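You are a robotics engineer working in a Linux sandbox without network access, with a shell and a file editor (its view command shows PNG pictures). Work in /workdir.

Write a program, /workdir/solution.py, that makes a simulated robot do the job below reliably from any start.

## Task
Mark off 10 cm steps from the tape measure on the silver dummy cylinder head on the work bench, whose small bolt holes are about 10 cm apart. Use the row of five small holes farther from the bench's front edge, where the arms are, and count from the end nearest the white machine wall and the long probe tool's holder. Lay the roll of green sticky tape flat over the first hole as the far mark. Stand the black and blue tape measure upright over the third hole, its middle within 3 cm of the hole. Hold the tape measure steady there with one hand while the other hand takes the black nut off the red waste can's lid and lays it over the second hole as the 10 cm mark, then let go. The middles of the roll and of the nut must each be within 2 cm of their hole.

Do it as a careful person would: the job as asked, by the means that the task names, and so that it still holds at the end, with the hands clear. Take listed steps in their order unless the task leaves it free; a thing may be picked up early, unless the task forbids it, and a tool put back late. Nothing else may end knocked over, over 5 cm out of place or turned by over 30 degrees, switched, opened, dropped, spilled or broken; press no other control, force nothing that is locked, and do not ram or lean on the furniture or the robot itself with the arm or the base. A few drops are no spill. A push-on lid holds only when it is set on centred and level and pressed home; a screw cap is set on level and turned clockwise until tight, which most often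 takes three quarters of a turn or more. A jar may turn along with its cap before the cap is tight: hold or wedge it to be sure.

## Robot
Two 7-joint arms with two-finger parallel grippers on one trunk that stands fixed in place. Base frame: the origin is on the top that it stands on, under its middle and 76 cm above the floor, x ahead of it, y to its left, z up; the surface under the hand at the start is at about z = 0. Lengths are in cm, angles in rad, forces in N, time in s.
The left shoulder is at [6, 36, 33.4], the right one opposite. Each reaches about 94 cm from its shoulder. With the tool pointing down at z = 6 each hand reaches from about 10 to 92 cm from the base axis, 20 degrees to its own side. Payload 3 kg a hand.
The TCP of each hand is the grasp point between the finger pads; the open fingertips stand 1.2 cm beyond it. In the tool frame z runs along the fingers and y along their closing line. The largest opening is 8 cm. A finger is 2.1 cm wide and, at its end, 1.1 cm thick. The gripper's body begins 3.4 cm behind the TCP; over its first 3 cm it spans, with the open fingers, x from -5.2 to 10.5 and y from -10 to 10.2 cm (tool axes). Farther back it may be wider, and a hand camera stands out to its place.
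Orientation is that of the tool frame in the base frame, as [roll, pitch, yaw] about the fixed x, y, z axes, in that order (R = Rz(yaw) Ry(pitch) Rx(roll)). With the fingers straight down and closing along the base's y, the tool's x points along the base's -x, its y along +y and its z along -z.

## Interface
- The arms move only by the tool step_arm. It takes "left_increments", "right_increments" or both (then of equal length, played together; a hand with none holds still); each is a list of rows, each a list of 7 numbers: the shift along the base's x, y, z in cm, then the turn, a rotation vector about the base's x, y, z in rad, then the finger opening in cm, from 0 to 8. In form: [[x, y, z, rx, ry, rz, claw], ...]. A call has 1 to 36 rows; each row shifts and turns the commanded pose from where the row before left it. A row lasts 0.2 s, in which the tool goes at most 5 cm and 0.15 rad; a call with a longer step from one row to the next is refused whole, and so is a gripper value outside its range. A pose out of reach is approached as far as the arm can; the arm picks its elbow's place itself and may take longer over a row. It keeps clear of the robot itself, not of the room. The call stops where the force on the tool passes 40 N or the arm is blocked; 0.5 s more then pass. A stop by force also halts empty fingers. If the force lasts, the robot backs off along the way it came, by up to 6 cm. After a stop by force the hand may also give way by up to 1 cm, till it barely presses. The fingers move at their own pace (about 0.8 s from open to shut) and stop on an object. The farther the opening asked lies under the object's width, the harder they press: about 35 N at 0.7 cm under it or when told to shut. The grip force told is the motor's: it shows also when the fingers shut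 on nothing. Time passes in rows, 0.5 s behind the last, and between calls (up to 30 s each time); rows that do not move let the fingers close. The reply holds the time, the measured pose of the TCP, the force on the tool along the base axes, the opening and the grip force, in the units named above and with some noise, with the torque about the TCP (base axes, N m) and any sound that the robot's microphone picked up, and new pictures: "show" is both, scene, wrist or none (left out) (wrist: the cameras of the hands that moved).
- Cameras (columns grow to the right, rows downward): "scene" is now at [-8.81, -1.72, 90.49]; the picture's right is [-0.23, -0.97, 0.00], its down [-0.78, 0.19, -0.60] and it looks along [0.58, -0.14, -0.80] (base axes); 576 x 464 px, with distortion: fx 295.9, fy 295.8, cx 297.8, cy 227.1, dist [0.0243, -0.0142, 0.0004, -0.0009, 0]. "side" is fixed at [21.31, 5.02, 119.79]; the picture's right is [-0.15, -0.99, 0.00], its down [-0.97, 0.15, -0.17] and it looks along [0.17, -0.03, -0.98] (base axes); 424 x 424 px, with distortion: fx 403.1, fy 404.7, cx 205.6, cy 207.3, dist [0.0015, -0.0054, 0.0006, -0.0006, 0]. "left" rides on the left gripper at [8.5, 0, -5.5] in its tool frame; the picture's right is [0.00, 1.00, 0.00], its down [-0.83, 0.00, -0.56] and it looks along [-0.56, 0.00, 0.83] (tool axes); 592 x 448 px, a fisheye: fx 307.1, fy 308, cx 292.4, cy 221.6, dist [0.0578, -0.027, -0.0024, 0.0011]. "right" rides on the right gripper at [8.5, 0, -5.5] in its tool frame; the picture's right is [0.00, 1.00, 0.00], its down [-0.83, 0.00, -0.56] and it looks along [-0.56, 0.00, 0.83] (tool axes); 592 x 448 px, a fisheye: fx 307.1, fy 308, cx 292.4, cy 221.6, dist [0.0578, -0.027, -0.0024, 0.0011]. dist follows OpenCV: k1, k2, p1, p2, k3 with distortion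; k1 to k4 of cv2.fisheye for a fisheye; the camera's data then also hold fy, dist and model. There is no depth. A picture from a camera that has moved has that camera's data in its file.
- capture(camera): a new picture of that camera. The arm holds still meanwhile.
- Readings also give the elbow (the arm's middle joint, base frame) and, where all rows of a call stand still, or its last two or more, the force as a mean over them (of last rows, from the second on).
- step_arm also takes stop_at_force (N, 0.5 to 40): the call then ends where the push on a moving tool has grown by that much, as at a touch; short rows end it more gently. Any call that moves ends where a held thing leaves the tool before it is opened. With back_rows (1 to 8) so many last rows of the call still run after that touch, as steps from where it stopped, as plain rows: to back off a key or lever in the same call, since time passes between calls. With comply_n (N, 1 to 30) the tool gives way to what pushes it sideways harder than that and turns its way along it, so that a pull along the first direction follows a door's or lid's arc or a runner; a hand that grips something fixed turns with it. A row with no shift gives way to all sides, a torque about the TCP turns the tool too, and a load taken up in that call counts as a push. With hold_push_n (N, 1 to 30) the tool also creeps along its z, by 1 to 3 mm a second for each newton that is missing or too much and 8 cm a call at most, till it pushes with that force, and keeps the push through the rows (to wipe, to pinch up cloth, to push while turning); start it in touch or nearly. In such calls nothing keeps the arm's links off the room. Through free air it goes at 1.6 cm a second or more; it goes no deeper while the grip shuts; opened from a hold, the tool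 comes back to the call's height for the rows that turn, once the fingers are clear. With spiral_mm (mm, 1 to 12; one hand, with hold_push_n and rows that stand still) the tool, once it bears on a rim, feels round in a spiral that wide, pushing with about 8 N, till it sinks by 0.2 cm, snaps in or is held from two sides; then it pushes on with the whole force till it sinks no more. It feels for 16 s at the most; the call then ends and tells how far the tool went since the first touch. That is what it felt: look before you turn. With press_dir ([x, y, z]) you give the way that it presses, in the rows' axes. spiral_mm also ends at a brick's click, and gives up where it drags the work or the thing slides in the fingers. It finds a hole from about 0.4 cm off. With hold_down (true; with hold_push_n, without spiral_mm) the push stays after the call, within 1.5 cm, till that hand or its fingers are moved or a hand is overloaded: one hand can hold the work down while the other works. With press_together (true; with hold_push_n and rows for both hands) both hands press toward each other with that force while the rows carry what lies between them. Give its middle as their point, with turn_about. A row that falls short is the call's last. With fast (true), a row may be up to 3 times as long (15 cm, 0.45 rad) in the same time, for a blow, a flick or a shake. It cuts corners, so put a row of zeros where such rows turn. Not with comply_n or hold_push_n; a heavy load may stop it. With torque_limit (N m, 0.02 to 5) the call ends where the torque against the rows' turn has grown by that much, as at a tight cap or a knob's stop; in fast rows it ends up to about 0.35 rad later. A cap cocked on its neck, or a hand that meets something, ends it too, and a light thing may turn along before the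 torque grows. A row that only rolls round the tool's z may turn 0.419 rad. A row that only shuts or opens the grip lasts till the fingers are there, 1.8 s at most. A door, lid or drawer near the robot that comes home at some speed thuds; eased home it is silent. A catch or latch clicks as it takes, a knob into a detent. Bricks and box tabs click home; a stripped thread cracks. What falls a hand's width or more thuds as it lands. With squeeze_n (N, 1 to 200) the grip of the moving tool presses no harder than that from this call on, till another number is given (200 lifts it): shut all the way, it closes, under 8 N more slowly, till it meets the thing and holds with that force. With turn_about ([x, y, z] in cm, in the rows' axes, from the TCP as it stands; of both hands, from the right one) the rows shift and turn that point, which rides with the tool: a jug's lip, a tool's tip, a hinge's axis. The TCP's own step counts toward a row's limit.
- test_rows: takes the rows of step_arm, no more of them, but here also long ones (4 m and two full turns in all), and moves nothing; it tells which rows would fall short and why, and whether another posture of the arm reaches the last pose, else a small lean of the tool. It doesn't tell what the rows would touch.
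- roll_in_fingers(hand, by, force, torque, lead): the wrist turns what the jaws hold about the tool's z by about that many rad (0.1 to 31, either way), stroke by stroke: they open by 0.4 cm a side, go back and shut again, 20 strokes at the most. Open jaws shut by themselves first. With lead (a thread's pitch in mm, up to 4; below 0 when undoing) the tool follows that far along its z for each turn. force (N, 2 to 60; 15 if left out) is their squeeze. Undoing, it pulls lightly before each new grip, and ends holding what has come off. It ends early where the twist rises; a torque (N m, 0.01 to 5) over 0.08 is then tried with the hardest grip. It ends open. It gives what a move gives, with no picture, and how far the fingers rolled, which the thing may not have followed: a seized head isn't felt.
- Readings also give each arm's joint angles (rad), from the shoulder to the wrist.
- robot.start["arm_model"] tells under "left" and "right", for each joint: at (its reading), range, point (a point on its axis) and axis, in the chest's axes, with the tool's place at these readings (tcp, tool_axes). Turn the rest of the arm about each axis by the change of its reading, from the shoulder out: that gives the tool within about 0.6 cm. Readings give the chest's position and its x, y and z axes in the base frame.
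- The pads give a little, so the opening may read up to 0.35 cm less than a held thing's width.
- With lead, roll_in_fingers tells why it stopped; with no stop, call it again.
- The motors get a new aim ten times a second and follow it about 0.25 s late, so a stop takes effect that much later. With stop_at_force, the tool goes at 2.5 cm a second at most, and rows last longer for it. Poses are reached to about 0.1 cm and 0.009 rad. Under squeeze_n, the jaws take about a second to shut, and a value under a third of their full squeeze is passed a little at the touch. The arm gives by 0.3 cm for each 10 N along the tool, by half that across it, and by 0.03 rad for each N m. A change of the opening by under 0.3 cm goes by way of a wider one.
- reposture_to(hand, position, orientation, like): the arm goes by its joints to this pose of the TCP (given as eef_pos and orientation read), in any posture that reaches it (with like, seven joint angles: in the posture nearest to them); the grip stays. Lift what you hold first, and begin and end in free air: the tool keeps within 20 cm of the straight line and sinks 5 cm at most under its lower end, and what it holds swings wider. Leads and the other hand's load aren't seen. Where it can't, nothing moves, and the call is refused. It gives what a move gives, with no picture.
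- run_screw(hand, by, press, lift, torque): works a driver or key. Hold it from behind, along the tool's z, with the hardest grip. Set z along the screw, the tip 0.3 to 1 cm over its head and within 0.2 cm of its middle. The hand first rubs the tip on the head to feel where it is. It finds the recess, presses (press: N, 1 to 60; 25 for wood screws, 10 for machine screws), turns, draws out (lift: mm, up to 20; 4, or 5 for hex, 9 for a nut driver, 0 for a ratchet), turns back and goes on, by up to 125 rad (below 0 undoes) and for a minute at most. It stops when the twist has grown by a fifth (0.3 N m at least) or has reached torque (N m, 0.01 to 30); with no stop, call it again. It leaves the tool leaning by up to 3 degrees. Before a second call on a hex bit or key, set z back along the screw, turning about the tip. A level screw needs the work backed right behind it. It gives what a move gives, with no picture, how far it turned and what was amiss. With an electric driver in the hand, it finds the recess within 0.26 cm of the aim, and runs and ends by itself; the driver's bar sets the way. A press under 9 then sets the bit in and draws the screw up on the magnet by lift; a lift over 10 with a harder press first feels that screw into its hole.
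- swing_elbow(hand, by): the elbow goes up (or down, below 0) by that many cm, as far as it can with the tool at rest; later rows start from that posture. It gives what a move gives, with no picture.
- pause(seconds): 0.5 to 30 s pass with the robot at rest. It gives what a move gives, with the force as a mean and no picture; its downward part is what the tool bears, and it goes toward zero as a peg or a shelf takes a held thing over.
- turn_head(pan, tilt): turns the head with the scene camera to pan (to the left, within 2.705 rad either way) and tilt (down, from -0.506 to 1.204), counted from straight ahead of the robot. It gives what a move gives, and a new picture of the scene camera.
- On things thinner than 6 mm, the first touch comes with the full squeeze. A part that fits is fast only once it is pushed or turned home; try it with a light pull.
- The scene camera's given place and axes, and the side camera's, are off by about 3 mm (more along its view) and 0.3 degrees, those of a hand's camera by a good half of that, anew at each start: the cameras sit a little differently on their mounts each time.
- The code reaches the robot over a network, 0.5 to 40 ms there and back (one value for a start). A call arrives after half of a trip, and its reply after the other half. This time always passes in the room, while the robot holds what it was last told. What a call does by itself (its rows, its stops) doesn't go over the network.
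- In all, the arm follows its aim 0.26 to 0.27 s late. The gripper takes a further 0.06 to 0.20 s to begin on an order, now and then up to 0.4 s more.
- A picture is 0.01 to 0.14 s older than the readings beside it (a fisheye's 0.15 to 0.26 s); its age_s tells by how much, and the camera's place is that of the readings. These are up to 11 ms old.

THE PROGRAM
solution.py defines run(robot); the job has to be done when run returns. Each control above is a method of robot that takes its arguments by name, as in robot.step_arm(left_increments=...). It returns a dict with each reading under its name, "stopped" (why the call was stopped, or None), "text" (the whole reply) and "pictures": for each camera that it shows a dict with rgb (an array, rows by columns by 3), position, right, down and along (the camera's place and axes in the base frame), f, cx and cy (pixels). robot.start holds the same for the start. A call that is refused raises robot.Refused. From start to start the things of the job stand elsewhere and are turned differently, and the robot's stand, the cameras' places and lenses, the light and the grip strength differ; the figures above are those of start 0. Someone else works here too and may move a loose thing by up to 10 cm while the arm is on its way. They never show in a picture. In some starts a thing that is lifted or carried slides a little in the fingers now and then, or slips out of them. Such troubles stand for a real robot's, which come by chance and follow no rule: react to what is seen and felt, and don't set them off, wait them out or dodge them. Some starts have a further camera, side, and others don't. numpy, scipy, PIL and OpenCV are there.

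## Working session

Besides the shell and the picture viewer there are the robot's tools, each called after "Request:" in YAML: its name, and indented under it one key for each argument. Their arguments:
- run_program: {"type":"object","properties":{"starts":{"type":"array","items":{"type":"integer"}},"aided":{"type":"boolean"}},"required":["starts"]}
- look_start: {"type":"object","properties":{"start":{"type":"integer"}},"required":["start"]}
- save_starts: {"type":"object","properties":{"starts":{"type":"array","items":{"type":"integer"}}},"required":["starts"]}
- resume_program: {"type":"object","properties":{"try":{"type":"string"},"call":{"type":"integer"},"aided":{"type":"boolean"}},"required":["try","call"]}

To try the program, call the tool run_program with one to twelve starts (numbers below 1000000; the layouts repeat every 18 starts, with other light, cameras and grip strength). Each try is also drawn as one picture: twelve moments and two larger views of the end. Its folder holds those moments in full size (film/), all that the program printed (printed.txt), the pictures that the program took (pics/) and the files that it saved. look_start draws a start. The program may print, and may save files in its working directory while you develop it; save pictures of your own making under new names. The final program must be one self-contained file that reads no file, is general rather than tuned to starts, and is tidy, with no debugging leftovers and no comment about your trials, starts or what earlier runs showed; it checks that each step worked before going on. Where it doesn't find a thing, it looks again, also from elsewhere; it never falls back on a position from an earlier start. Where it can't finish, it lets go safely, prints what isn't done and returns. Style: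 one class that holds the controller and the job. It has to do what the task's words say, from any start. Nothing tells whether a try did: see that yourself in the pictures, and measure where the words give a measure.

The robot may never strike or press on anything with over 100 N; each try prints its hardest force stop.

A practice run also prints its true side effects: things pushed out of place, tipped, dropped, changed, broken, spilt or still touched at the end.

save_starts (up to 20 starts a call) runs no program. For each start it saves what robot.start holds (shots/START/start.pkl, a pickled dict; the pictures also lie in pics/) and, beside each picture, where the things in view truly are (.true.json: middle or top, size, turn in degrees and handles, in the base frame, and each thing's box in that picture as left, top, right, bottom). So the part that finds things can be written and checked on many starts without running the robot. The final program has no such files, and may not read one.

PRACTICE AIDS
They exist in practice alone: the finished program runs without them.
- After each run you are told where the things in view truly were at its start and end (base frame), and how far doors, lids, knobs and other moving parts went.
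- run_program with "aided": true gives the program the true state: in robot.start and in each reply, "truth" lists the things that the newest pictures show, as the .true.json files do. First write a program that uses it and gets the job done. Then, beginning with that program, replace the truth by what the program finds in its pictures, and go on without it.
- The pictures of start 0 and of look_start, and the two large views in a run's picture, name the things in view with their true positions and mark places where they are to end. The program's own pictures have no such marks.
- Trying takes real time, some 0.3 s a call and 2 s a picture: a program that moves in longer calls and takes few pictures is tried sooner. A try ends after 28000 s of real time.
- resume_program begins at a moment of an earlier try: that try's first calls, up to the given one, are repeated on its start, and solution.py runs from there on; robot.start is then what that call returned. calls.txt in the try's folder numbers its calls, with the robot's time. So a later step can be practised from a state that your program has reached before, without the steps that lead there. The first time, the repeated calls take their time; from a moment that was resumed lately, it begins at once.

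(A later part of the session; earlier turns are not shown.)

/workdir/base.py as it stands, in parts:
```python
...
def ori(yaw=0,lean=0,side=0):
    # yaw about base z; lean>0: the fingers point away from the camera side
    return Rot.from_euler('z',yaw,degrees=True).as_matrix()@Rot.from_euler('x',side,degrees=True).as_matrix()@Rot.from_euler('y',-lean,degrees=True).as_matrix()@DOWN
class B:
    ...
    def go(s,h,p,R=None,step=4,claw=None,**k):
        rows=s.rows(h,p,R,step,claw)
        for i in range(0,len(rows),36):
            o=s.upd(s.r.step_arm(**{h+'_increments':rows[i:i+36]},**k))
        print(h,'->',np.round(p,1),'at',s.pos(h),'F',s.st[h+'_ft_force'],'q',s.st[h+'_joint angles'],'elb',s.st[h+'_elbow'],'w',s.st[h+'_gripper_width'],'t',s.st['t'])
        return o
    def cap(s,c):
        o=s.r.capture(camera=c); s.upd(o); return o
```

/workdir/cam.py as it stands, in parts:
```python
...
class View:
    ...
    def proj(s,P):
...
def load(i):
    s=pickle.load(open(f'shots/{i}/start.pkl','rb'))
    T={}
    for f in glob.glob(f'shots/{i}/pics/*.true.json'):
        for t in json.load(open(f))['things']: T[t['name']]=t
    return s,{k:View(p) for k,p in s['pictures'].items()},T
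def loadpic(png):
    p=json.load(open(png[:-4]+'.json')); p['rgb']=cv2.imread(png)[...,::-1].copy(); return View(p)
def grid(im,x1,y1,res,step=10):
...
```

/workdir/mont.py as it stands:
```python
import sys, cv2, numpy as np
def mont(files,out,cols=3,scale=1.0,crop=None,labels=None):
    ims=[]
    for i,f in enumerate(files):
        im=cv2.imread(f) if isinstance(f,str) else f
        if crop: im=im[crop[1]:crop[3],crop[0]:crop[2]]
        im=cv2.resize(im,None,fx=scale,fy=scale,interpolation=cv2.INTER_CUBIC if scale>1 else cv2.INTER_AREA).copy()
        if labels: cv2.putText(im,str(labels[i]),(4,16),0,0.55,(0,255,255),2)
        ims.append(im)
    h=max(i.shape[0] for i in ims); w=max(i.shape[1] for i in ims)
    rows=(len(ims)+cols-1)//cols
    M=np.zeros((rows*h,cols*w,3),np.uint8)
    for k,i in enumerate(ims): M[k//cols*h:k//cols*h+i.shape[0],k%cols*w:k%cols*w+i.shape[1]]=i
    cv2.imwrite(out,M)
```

View /workdir/v/a.png

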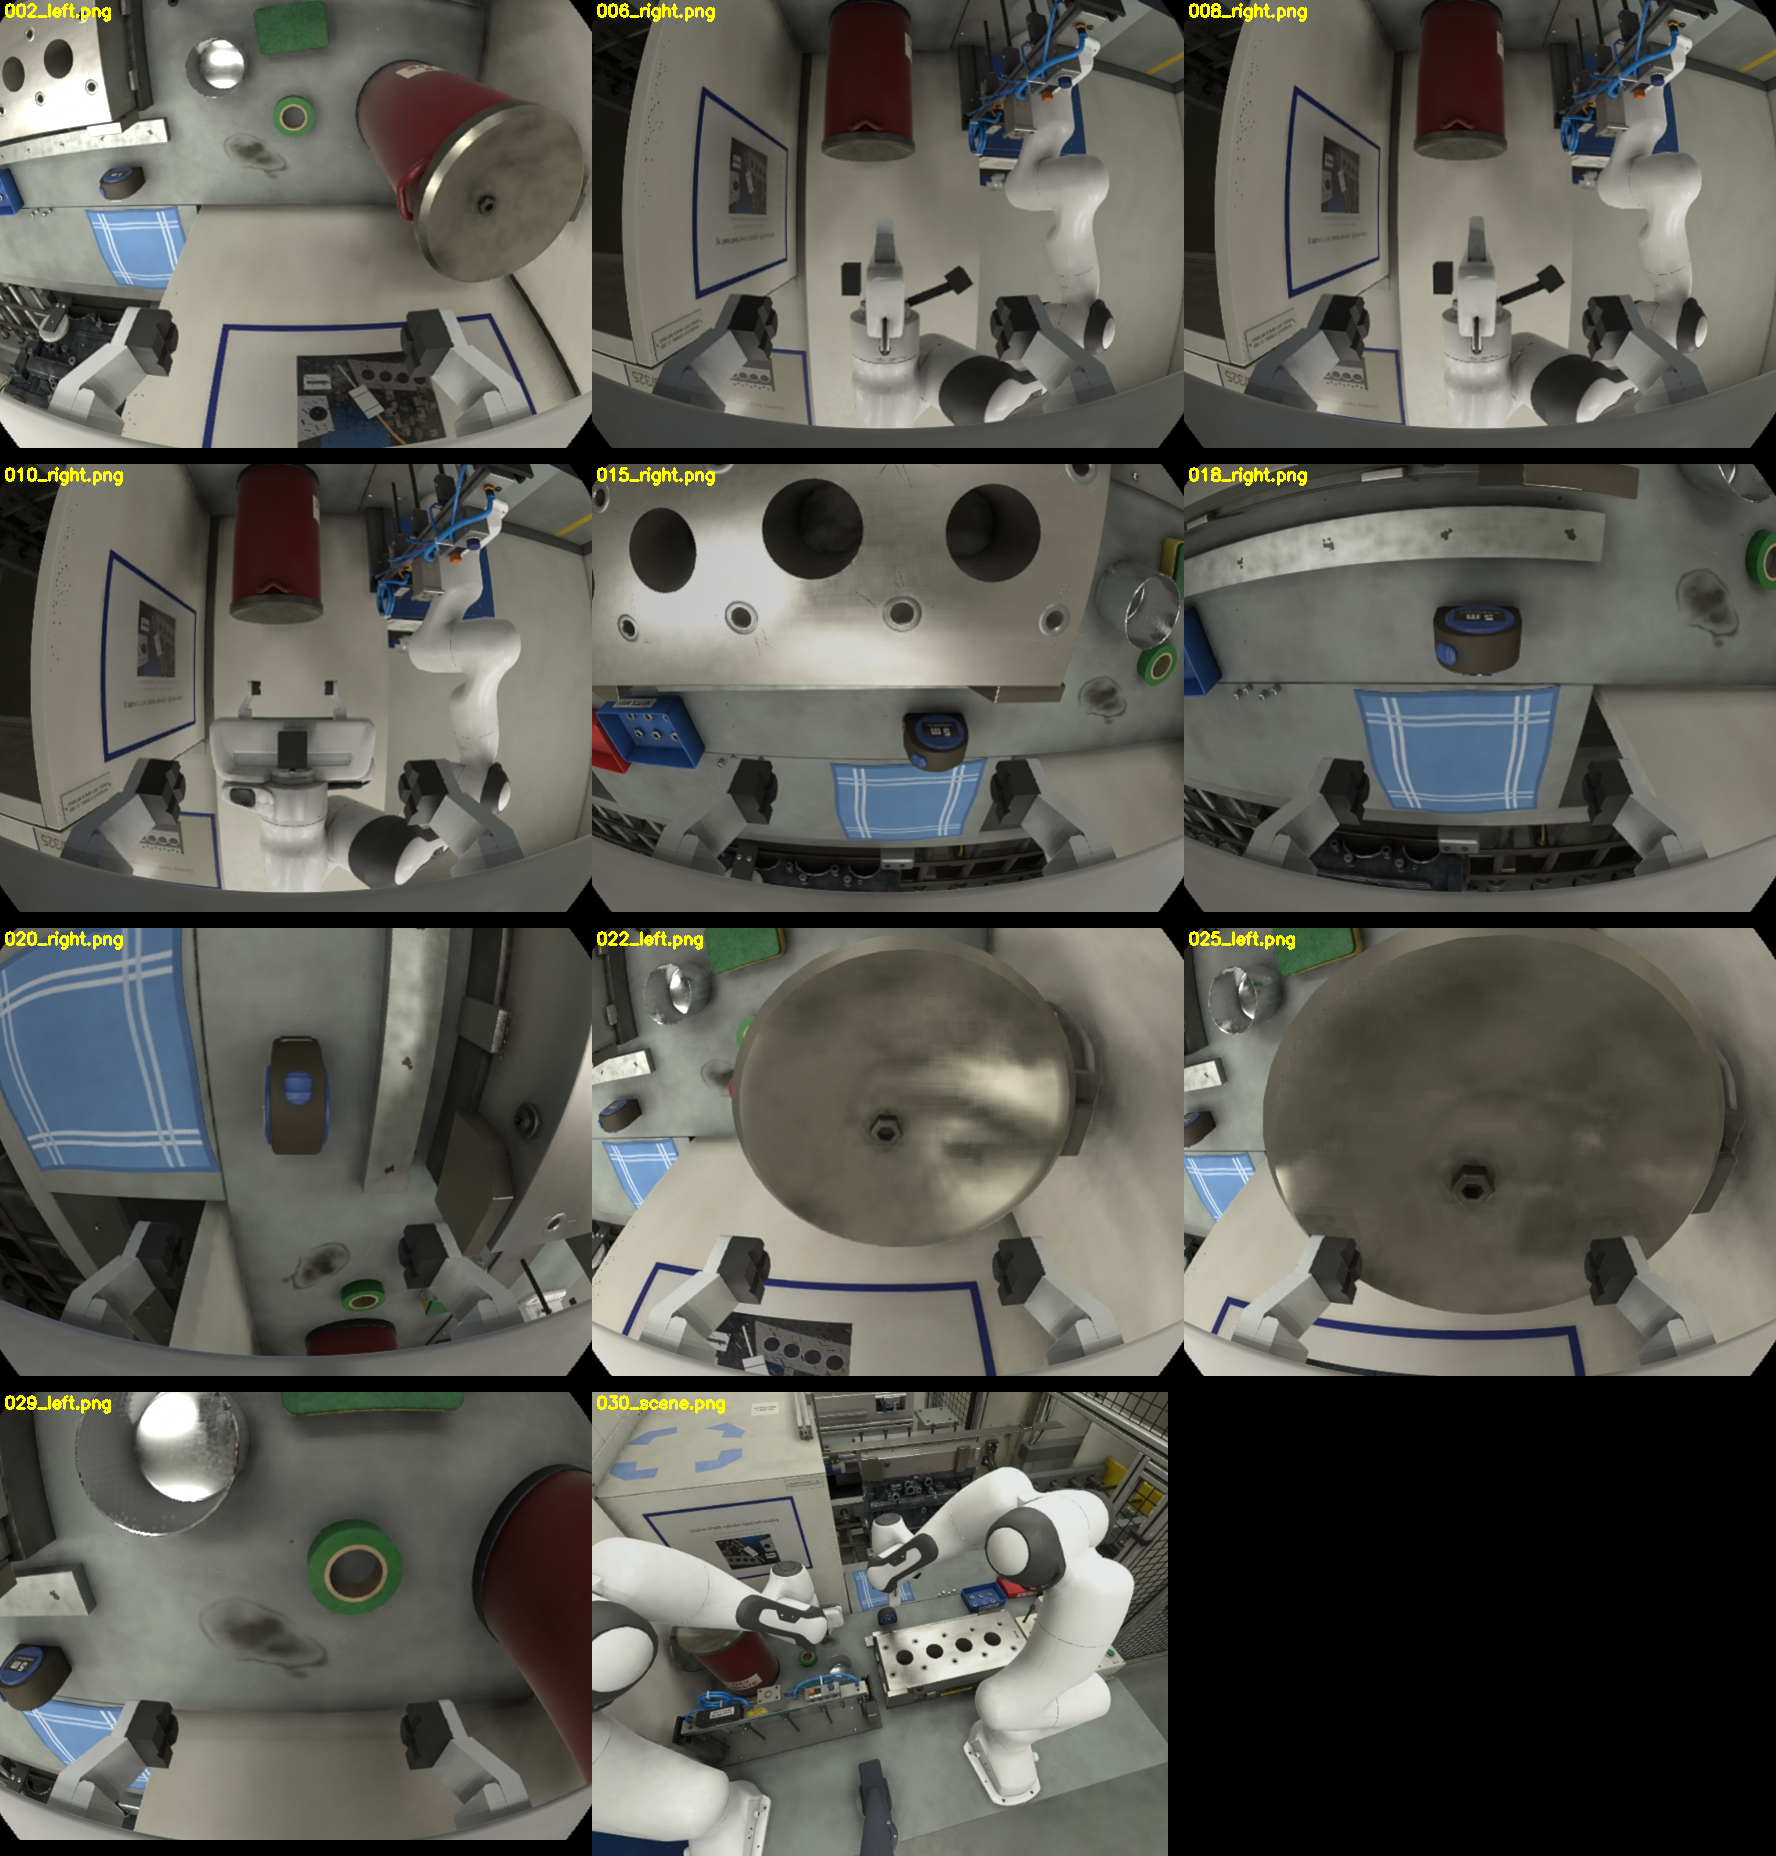

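```bash
cd /workdir; cat > t1.py <<'E'
from cam import *; from mont import *
def plane(v,o,a,b,na,nb,res):
    A,Bq=np.meshgrid(np.arange(*na,res),np.arange(nb[1],nb[0],-res))
    P=np.array(o)+A[...,None]*np.array(a)+Bq[...,None]*np.array(b)
    uv=v.proj(P).astype(np.float32)
    im=cv2.remap(v.rgb,uv[...,0],uv[...,1],cv2.INTER_CUBIC).copy()
    for x in range(int(na[0]),int(na[1]),2):
        c=int((x-na[0])/res); im[::4,c]=(255,255,0); cv2.putText(im,str(x),(c+1,12),0,0.4,(255,255,0))
    for z in range(int(nb[0])+2,int(nb[1]),2):
        r=int((nb[1]-z)/res); im[r,::4]=(255,255,0); cv2.putText(im,str(z),(1,r-1),0,0.4,(255,255,0))
    return im[...,::-1]
v=loadpic('runs/002_start0/pics/008_right.png')
a=plane(v,[42.04,13.97,42.02],[-1,0,0],[0,0,1],(-10,16),(-4,24),0.04)
v=loadpic('runs/002_start0/pics/010_right.png')
b=plane(v,[42.06,14.03,42.07],[-1,0,0],[0,0,1],(-14,16),(-4,24),0.04)
mont([a,b],'v/a.png',2)
E
python3 t1.py
python3 -c "
from mont import *
mont(['shots/0/pics/000_scene.png','runs/002_start0/pics/030_scene.png'],'v/b.png',2,3,crop=(0,0,300,270))"
```

```text
(no output)
```

View /workdir/v/a.png

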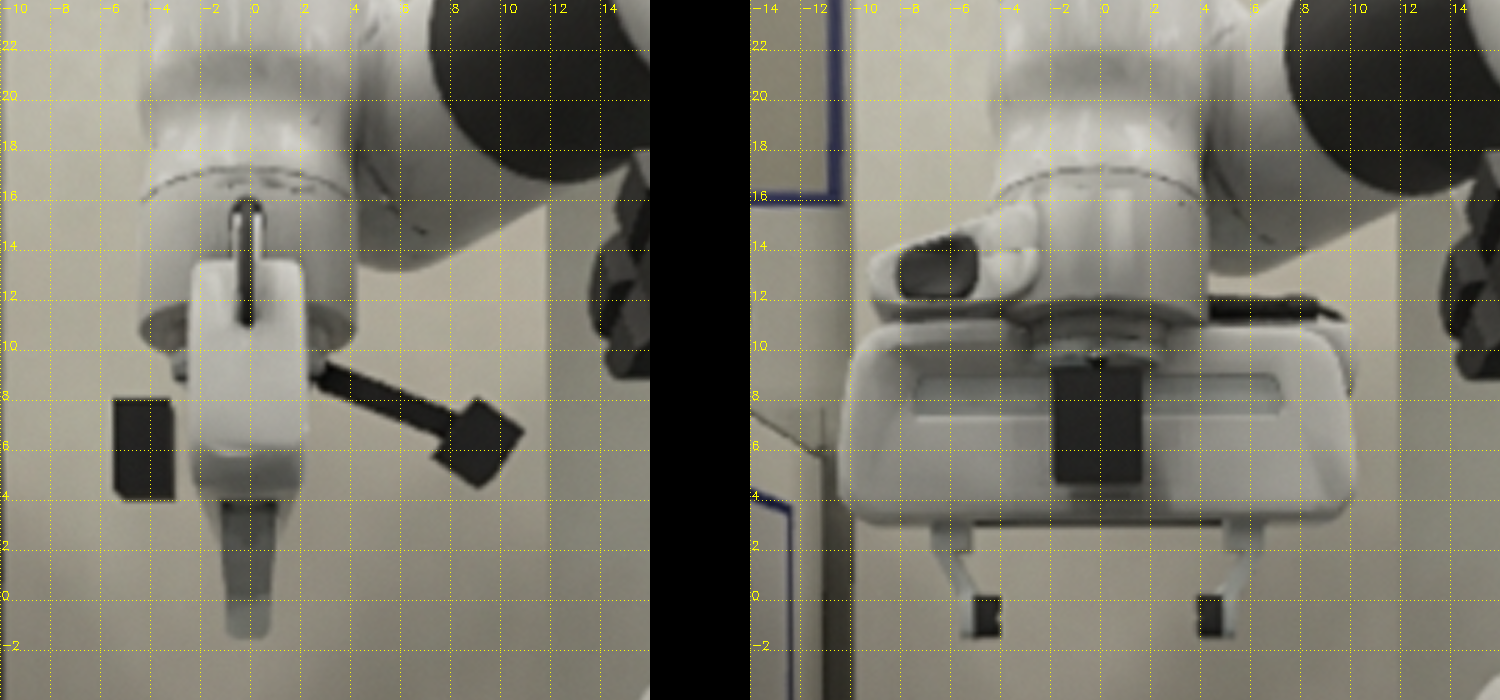

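```bash
cd /workdir; cat > t2.py <<'E'
from cam import *; from mont import *
D='runs/002_start0/pics/'
vs=[loadpic(D+f) for f in ['000_left.png','002_left.png','008_right.png','000_right.png','030_scene.png']]
def wall(v,x):
    Y,Z=np.meshgrid(np.arange(50,-10,-0.15),np.arange(70,-5,-0.15))
    uv=v.proj(np.stack([np.full_like(Y,x),Y,Z],-1)).astype(np.float32)
    return cv2.remap(v.rgb,uv[...,0],uv[...,1],cv2.INTER_LINEAR)
def blue(im):
    im=im.astype(np.float32); b=np.clip((im[...,2]-im[...,0])/(im.sum(2)+30),0,1); return cv2.GaussianBlur(b,(0,0),1)
for x in np.arange(61,67,0.5):
    ims=[blue(wall(v,x)) for v in vs]
    print(x,[round(float((ims[1]*ims[k]).sum()),2) for k in (0,2,3,4)],round(float((ims[2]*ims[4]).sum()),2))
mont([grid(wall(v,64),70,50,0.15)[...,::-1] for v in vs],'v/a.png',5)
E
python3 t2.py
python3 -c "
from mont import *
D='runs/002_start0/pics/'
def c(f,x,y,r=60): return cv2.imread(D+f)[max(0,y-r):y+r,x-r:x+r]
mont([c('015_right.png',310,150),c('015_right.png',345,275),c('018_right.png',293,175),c('020_right.png',298,170),c('022_left.png',293,200),c('025_left.png',290,255),c('029_left.png',355,175),c('015_right.png',150,150)],'v/b.png',4,3.5)"
```

```text
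61.0 [118.73, 14.24, 7.96, 61.84] 2.12
61.5 [124.56, 16.96, 15.61, 66.36] 3.28
62.0 [134.97, 20.2, 23.26, 71.91] 6.76
62.5 [152.63, 37.42, 37.23, 77.8] 19.81
63.0 [173.21, 32.02, 32.92, 82.1] 15.52
63.5 [185.99, 26.86, 18.23, 83.58] 25.13
64.0 [183.16, 27.09, 15.26, 82.42] 20.61
64.5 [164.55, 26.66, 13.91, 79.73] 6.73
65.0 [139.8, 26.47, 13.02, 77.03] 3.35
65.5 [116.13, 26.17, 12.47, 74.84] 2.71
66.0 [98.23, 25.87, 12.18, 73.19] 2.59
66.5 [85.78, 25.73, 12.36, 71.49] 2.97
```

View /workdir/v/a.png

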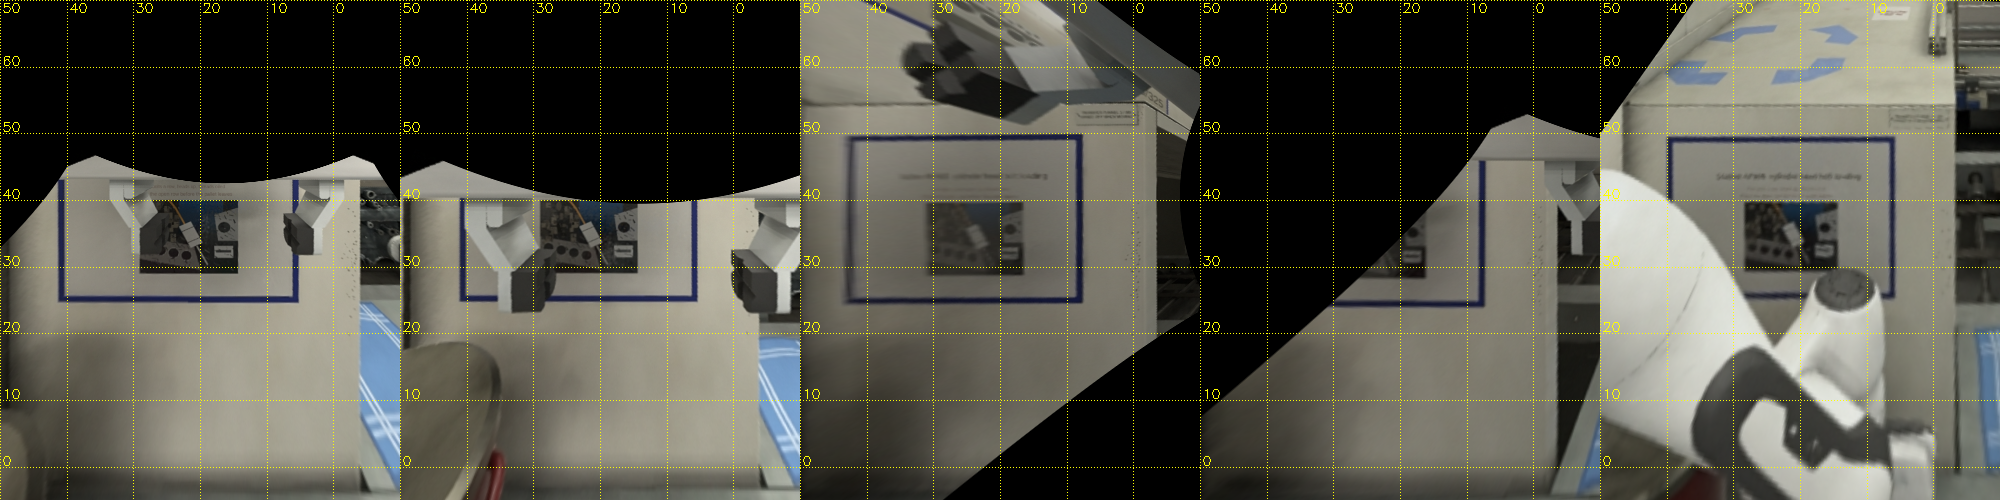

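View /workdir/v/b.png

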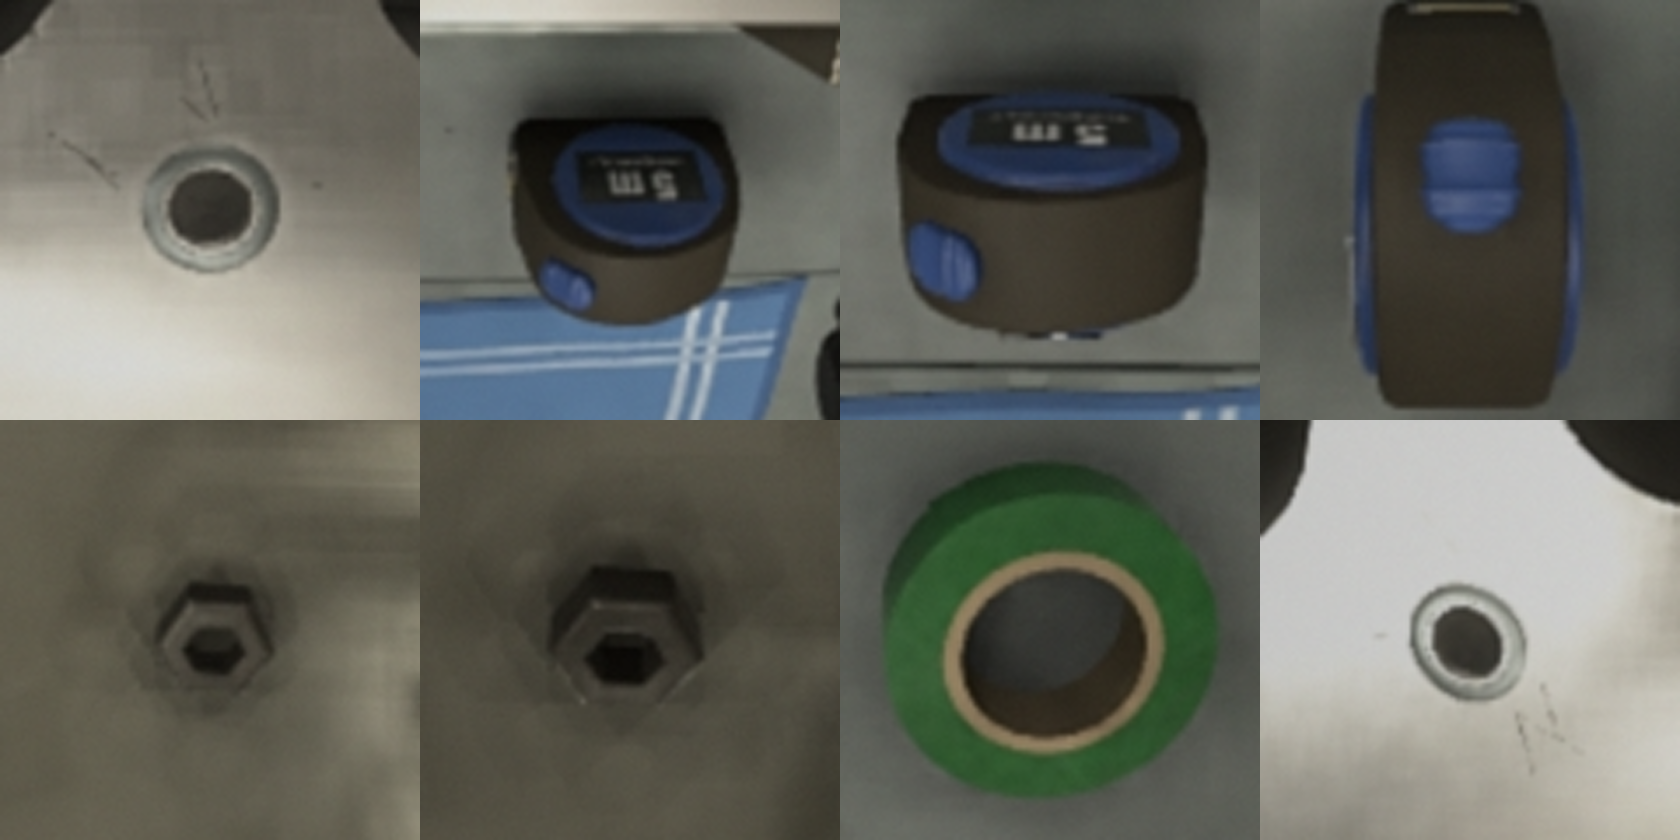

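```bash
cd /workdir; cat > kin.py <<'E'
import numpy as np
from scipy.spatial.transform import Rotation as Rot
def turn(axis,a):
    x,y,z=axis; K=np.array([[0,-z,y],[z,0,-x],[-y,x,0]])
    return np.eye(3)+np.sin(a)*K+(1-np.cos(a))*K@K
class Arm:
    def __init__(s,m,chest,axes):
        C=np.array(axes,float)
        s.q0=np.array(m['at']); s.lim=np.array(m['range'])
        s.P=np.array(m['point'])@C+chest; s.A=np.array(m['axis'])@C; s.A/=np.linalg.norm(s.A,axis=1,keepdims=True)
        s.tcp=np.array(m['tcp'])@C+chest; s.T=(np.array(m['tool_axes'])@C).T
    def fk(s,q):
        R=np.eye(3); t=np.zeros(3); P=[];A=[]
        for p,a,d in zip(s.P,s.A,q-s.q0):
            P.append(R@p+t); A.append(R@a)
            M=turn(a,d); t=t+R@(p-M@p); R=R@M
        return np.array(P),np.array(A),R@s.tcp+t,R@s.T
    def ik(s,q,p,R,n=3,w=np.ones(7)):
        for _ in range(n):
            P,A,t,T=s.fk(q)
            e=np.r_[(p-t)/100,Rot.from_matrix(R@T.T).as_rotvec()]
            J=np.vstack([np.cross(A,t-P).T/100,A.T])*w
            q=q+w*(J.T@np.linalg.solve(J@J.T+1e-5*np.eye(6),e))
        return q
E
cat > t3.py <<'E'
from kin import *; from cam import *; from base import ori; from mont import *
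s,V,T=load(0)
arms={h:Arm(s['arm_model'][h],np.array(s['chest position']),s['chest axes']) for h in('left','right')}
seq={'right':[([42,-25,48],ori(45,20),[0.309,-0.77,-0.07,2.471,0.138,1.141,-0.579]),([42,-14,45],ori(90,56),[0.923,-0.735,-0.564,2.583,0.686,0.881,-1.527]),([42,-25,40],ori(45,20),[0.283,-0.763,-0.047,2.67,0.175,0.939,-0.621]),([40,-22,22],ori(),[0.091,-0.394,0.325,2.786,0.192,0.738,0.248]),([54,-16,20],ori(),[0.028,0.117,0.372,2.306,-0.068,0.731,0.447]),([56,-16,16],ori(90),[-0.113,0.262,0.483,2.255,-0.187,0.668,-1.07])],
'left':[([42,14,42],ori(),[0.351,-0.443,0.169,2.292,0.073,1.285,0.485]),([42,14,42],ori(-90),[0.604,-0.433,-0.047,2.285,-0.021,1.29,-1.009]),([42,14,42],ori(),[0.326,-0.44,0.188,2.288,0.084,1.288,0.482]),([46,31.4,36],ori(),[0.202,-0.468,-0.079,2.471,-0.04,1.138,0.15]),([46,31.4,40],ori(),[0.195,-0.494,-0.07,2.389,-0.031,1.243,0.145]),([46,10,40],ori(),[0.339,-0.262,0.218,2.173,0.059,1.223,0.525]),([46,10,14],ori(),[0.332,0.136,0.237,2.478,-0.065,0.531,0.627])]}
Q={}
for h in seq:
    a=arms[h]; q=a.q0.copy()
    for p,R,qq in seq[h]:
        _,_,t,Tt=a.fk(q); w=Rot.from_matrix(R@Tt.T).as_rotvec()
        for f in np.linspace(0,1,12)[1:]: q=a.ik(q,t+(p-t)*f,Rot.from_rotvec(w*f).as_matrix()@Tt)
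        qq=np.array(qq); print(h,np.round(q-qq,3),'wrist err',np.round(a.fk(q)[0][4]-a.fk(qq)[0][4],2),np.round(a.fk(qq)[2]-p,2)); q=qq
    Q[h]=q
def spheres(h,q):
    P,A,t,T=arms[h].fk(q); W=P[4]; f=A[4]*np.sign(A[4]@(P[3]-W)); side=A[5]*(1 if h=='right' else -1); z=T[:,2]
    S=[(W,5.2),(W+4*side,5.2),(W+8*side,5.2)]
    S+=[(W+d*f+o*side,r) for d,o,r in[(5,9,4),(10,8.5,4),(15,6.5,4.5),(20,2.5,6),(25,0,6.2),(31,0,6.2),(36,0,6.2)]]
    S+=[(P[3]+o*A[3],6.2) for o in(-6,0,6)]
    S+=[(t-d*z,4.6) for d in(13.5,17,20.7,24.5)]
    S+=[((W+t-20.7*z)/2,5)]
    return S
ims=[]
for v,qs in((V['scene'],{h:arms[h].q0 for h in arms}),(loadpic('runs/002_start0/pics/030_scene.png'),Q),(V['side'],{h:arms[h].q0 for h in arms})):
    im=cv2.resize(v.rgb,None,fx=1.5,fy=1.5)
    for h in arms:
        for c,r in spheres(h,qs[h]):
            d=c-v.pos; d/=np.linalg.norm(d); u=np.cross(d,[1,0,0]); u/=np.linalg.norm(u); w=np.cross(d,u)
            an=np.linspace(0,6.28,30)[:,None]
            cv2.polylines(im,[(v.proj(c+r*(np.cos(an)*u+np.sin(an)*w))*1.5).astype(np.int32)],True,(255,0,0),1)
    ims.append(im[...,::-1])
mont(ims[:2],'v/a.png',2)
E
python3 t3.py
```

```text
right [-0.003 -0.     0.003  0.002  0.004 -0.002  0.005] wrist err [-0.03  0.04 -0.04] [ 0.01 -0.05  0.03]
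right [-0.     0.     0.005 -0.002 -0.004 -0.002  0.003] wrist err [-0.05  0.13  0.11] [ 0.01 -0.1  -0.1 ]
right [ 0.003  0.001 -0.004  0.     0.001 -0.    -0.004] wrist err [ 0.03 -0.06 -0.04] [-0.   -0.    0.04]
right [-0.011  0.005  0.011 -0.006 -0.005  0.001  0.005] wrist err [0.18 0.08 0.02] [-0.18  0.02 -0.01]
right [-0.006 -0.003  0.001  0.003  0.006 -0.004 -0.008] wrist err [-0.01 -0.23  0.  ] [-0.06  0.22 -0.03]
right [-0.005  0.001  0.012  0.002 -0.015 -0.007  0.022] wrist err [-0.15  0.24 -0.05] [ 0.07 -0.32  0.01]
left [ 0.003  0.003 -0.004 -0.004  0.     0.004 -0.002] wrist err [0.1  0.01 0.07] [-0.03 -0.   -0.05]
left [ 0.013 -0.001 -0.012  0.004 -0.005 -0.003  0.01 ] wrist err [-0.01  0.07 -0.11] [ 0.02 -0.02  0.1 ]
left [ 0.013 -0.001 -0.01   0.    -0.005  0.002 -0.004] wrist err [-0.07  0.02  0.07] [ 0.08  0.01 -0.08]
left [-0.017  0.     0.015 -0.     0.008 -0.    -0.009] wrist err [-0.01 -0.05  0.01] [ 0.    0.   -0.01]
left [ 0.008  0.004 -0.006 -0.003 -0.007  0.003  0.003] wrist err [ 0.12 -0.02  0.01] [-0.06 -0.02  0.01]
left [ 0.006  0.    -0.008  0.002 -0.001  0.001  0.004] wrist err [ 0.04  0.09 -0.06] [ 0.01 -0.11  0.09]
left [ 0.003  0.    -0.003  0.     0.003  0.001 -0.006] wrist err [-0.01 -0.01 -0.02] [ 0.03 -0.01  0.04]
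```

View /workdir/v/a.png

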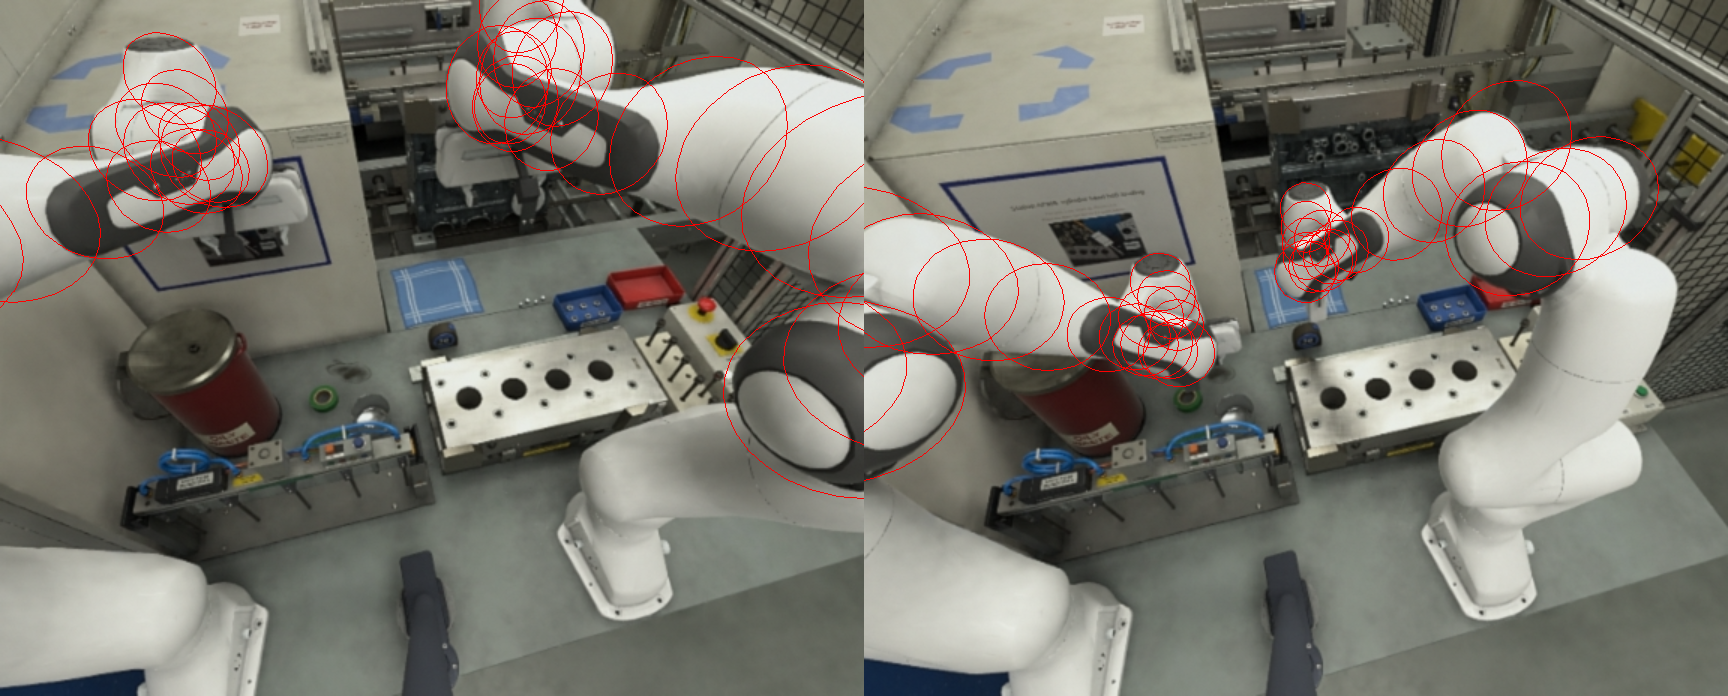

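```bash
cd /workdir; cat base.py > solution.py; cat >> solution.py <<'E'
def run(robot):
    b=B(robot)
    b.go('left',[42,20,45],ori())
    b.go('right',[54,-40,30],ori(90,0))
    b.go('right',[57,-42,16],ori(90,0))
    b.cap('right')
    b.go('right',[57,-40,16],ori(90,35))
    b.cap('right')
    b.go('right',[57,-40,26],ori(90,0))
    b.go('right',[47,-25,26],ori(0,-30))
    b.cap('right')
    b.go('right',[40,-28,40],ori(0,-30))
    b.cap('right')
    b.go('right',[40,-10,40],ori(80,10))
    b.cap('right')
    b.go('right',[45,-35,40],ori(0,0))
    b.go('left',[40,10,42],ori(0,-30))
    b.cap('left')
    b.go('left',[48,0,30],ori(-90,0))
    b.go('left',[48,-5,18],ori(-90,20))
    b.cap('left')
    b.go('left',[48,-5,36],ori(-90,20))
E
```

```text
(no output)
```

Request:
run_program:
  starts: [17]

```text
start 17: the program ran to its end; ended at 27 s after 20 calls; force stops 0; side effects: none; picture: runs/003_start17/film.png
truly, at the start (base frame, cm): insulating tape middle [45.6, 11.2, 1.0], turned 170.0 degrees; dummy head on the bench middle [33.0, -31.7, 8.3], turned -90.0 degrees; tape measure middle [60.8, -44.4, 3.3], turned -90.0 degrees; black nut middle [48.1, 28.4, 26.4], turned -65.0 degrees; probe tool zero button middle [21.8, 5.3, 25.6], slid to -0.0 (shut 0.0, open 0.4); probe tool slide switch middle [21.8, 9.7, 25.6], slid to 0.0 (shut 0.0, open 1.2); waste can lid middle [47.0, 29.7, 27.5], turned to -0.0 degrees (shut 0.0, open 98.0); multi-probe tool middle [23.1, 18.5, 21.4], turned -90.0 degrees; right seat foot middle [22.0, 4.1, 13.0], slid to -0.0 (shut 0.0, open 0.3); head bolt middle [40.0, -61.8, 7.7], turned 2.0 degrees; fourth probe middle [22.0, 8.9, 8.5], slid to -0.0 (shut 0.0, open 1.4); red waste can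 middle [47.0, 30.2, 13.7], turned -90.0 degrees; fifth probe middle [22.0, -0.7, 8.5], slid to -0.0 (shut 0.0, open 1.4); setting bar middle [50.0, -31.0, 0.8], turned -89.0 degrees
truly, at the end (base frame, cm): insulating tape middle [45.6, 11.2, 1.0], turned 170.0 degrees; dummy head on the bench middle [33.0, -31.7, 8.3], turned -90.0 degrees; tape measure middle [60.8, -44.4, 3.3], turned -90.0 degrees; black nut middle [48.1, 28.4, 26.4], turned -65.0 degrees; probe tool zero button middle [21.8, 5.3, 25.6], slid to -0.0 (shut 0.0, open 0.4); probe tool slide switch middle [21.8, 9.7, 25.6], slid to 0.0 (shut 0.0, open 1.2); steel oil pot middle [40.0, 1.0, 3.0], turned -90.0 degrees; waste can lid middle [47.0, 29.7, 27.5], turned to -0.0 degrees (shut 0.0, open 98.0); fifth probe middle [22.0, -0.7, 8.5], slid to -0.0 (shut 0.0, open 1.4); multi-probe tool middle [23.1, 18.5, 21.4], turned -90.0 degrees; setting bar middle [50.0, -31.0, 0.8], turned -89.0 degrees; sponge middle [35.0, 11.0, 1.6]; fourth probe middle [22.0, 8.9, 8.5], slid to -0.0 (shut 0.0, open 1.4); head bolt middle [40.0, -61.8, 7.7], turned 2.0 degrees; head bolt middle [35.0, -61.8, 7.7], turned -21.0 degrees; red waste can middle [47.0, 30.2, 13.7], turned -90.0 degrees
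truly, parts that move: probe tool zero button slides from 0 (shut) to 4 (open) mm: -0 at the start, -0 to -0 on the way, -0 at the end; probe tool slide switch slides from 0 (shut) to 12 (open) mm: 0 at the start, 0 to 0 on the way, 0 at the end; waste can lid turns from 0 (shut) to 98 (open) degrees: -0 at the start, -0 to -0 on the way, -0 at the end; right seat foot slides from 0 (shut) to 3 (open) mm: -0 at the start, -0 to -0 on the way, -0 at the end; fourth probe slides from 0 (shut) to 14 (open) mm: -0 at the start, -0 to -0 on the way, -0 at the end; fifth probe slides from 0 (shut) to 14 (open) mm: -0 at the start, -0 to -0 on the way, -0 at the end; third probe slides from 0 (shut) to 14 (open) mm: -0 at the start, -0 to -0 on the way, -0 at the end; second probe slides from 0 (shut) to 14 (open) mm: -0 at the start, -0 to -0 on the way, -0 at the end
left -> [42 20 45] at [41.94 20.12 45.07] F [0.4, -0.4, 0.3] q [-0.091, -0.579, 0.394, 2.281, 0.218, 1.408, 0.208] elb [-4.42, 31.93, 63.98] w 7.98 t 1.4
right -> [ 54 -40  30] at [ 53.91 -39.94  29.98] F [-0.4, 0.7, -0.6] q [0.168, -0.164, -0.243, 2.339, -0.047, 0.967, -1.621] elb [9.22, -37.87, 65.83] w 8.02 t 4.6
right -> [ 57 -42  16] at [ 57.01 -41.98  16.15] F [-0.2, 0.9, 0.0] q [0.14, 0.173, -0.253, 2.349, 0.073, 0.627, -1.733] elb [19.32, -36.25, 63.16] w 8.02 t 5.9
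right -> [ 57 -40  16] at [ 57.07 -40.03  15.95] F [0.0, -0.5, 0.2] q [-0.112, 0.26, -0.129, 2.227, 0.777, 0.981, -2.361] elb [21.88, -38.75, 61.92] w 8.02 t 7.5
right -> [ 57 -40  26] at [ 56.81 -40.06  25.89] F [-0.5, -1.0, 0.2] q [0.051, -0.023, -0.131, 2.299, 0.002, 0.862, -1.648] elb [13.41, -36.92, 65.08] w 8.02 t 9.0
right -> [ 47 -25  26] at [ 47.16 -24.84  25.97] F [-0.4, -0.1, 0.1] q [0.183, 0.038, 0.031, 2.176, 0.11, 1.443, 0.175] elb [15.1, -33.65, 64.59] w 8.02 t 12.2
right -> [ 40 -28  40] at [ 39.96 -28.11  40.05] F [0.2, 0.4, -0.3] q [0.161, -0.311, 0.01, 2.189, 0.093, 1.778, 0.166] elb [4.24, -36.03, 65.87] w 8.02 t 13.7
right -> [ 40 -10  40] at [ 40.09 -10.    40.02] F [-0.5, -0.1, 0.4] q [0.565, -0.482, 0.035, 2.414, 0.159, 1.091, -0.869] elb [-0.35, -39.82, 65.27] w 8.02 t 16.7
right -> [ 45 -35  40] at [ 45.   -34.96  40.09] F [-0.1, -0.7, 0.2] q [0.045, -0.529, -0.017, 2.414, -0.005, 1.258, 0.038] elb [-2.83, -36.5, 64.87] w 8.02 t 19.4
left -> [40 10 42] at [39.99 10.01 41.82] F [0.2, 0.1, 1.2] q [-0.045, -0.145, 0.534, 1.957, 0.3, 1.782, 0.459] elb [8.62, 31.82, 65.72] w 7.98 t 21.0
left -> [48  0 30] at [48.04 -0.13 30.18] F [0.7, 0.3, 0.4] q [0.091, 0.065, 0.628, 2.084, -0.044, 1.011, -0.833] elb [14.25, 30.35, 64.47] w 7.98 t 24.1
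left -> [48 -5 18] at [48.26 -4.76 17.95] F [-1.2, -0.2, 0.3] q [0.03, 0.335, 0.707, 2.246, 0.126, 0.419, -0.995] elb [22.03, 30.35, 61.18] w 7.98 t 25.5
left -> [48 -5 36] at [47.72 -5.14 35.92] F [-0.3, 0.5, 0.2] q [-0.077, -0.024, 0.791, 2.091, 0.377, 0.864, -1.07] elb [11.31, 30.29, 65.27] w 7.98 t 27.0
```

```bash
cd /workdir; python3 -c "
from mont import *; import glob
f=sorted(glob.glob('runs/003_start17/pics/*.png')); f=[x for x in f if '000_' not in x]
mont(f,'v/a.png',3,1.1,labels=[x.split('/')[-1] for x in f])"
```

```text
(no output)
```

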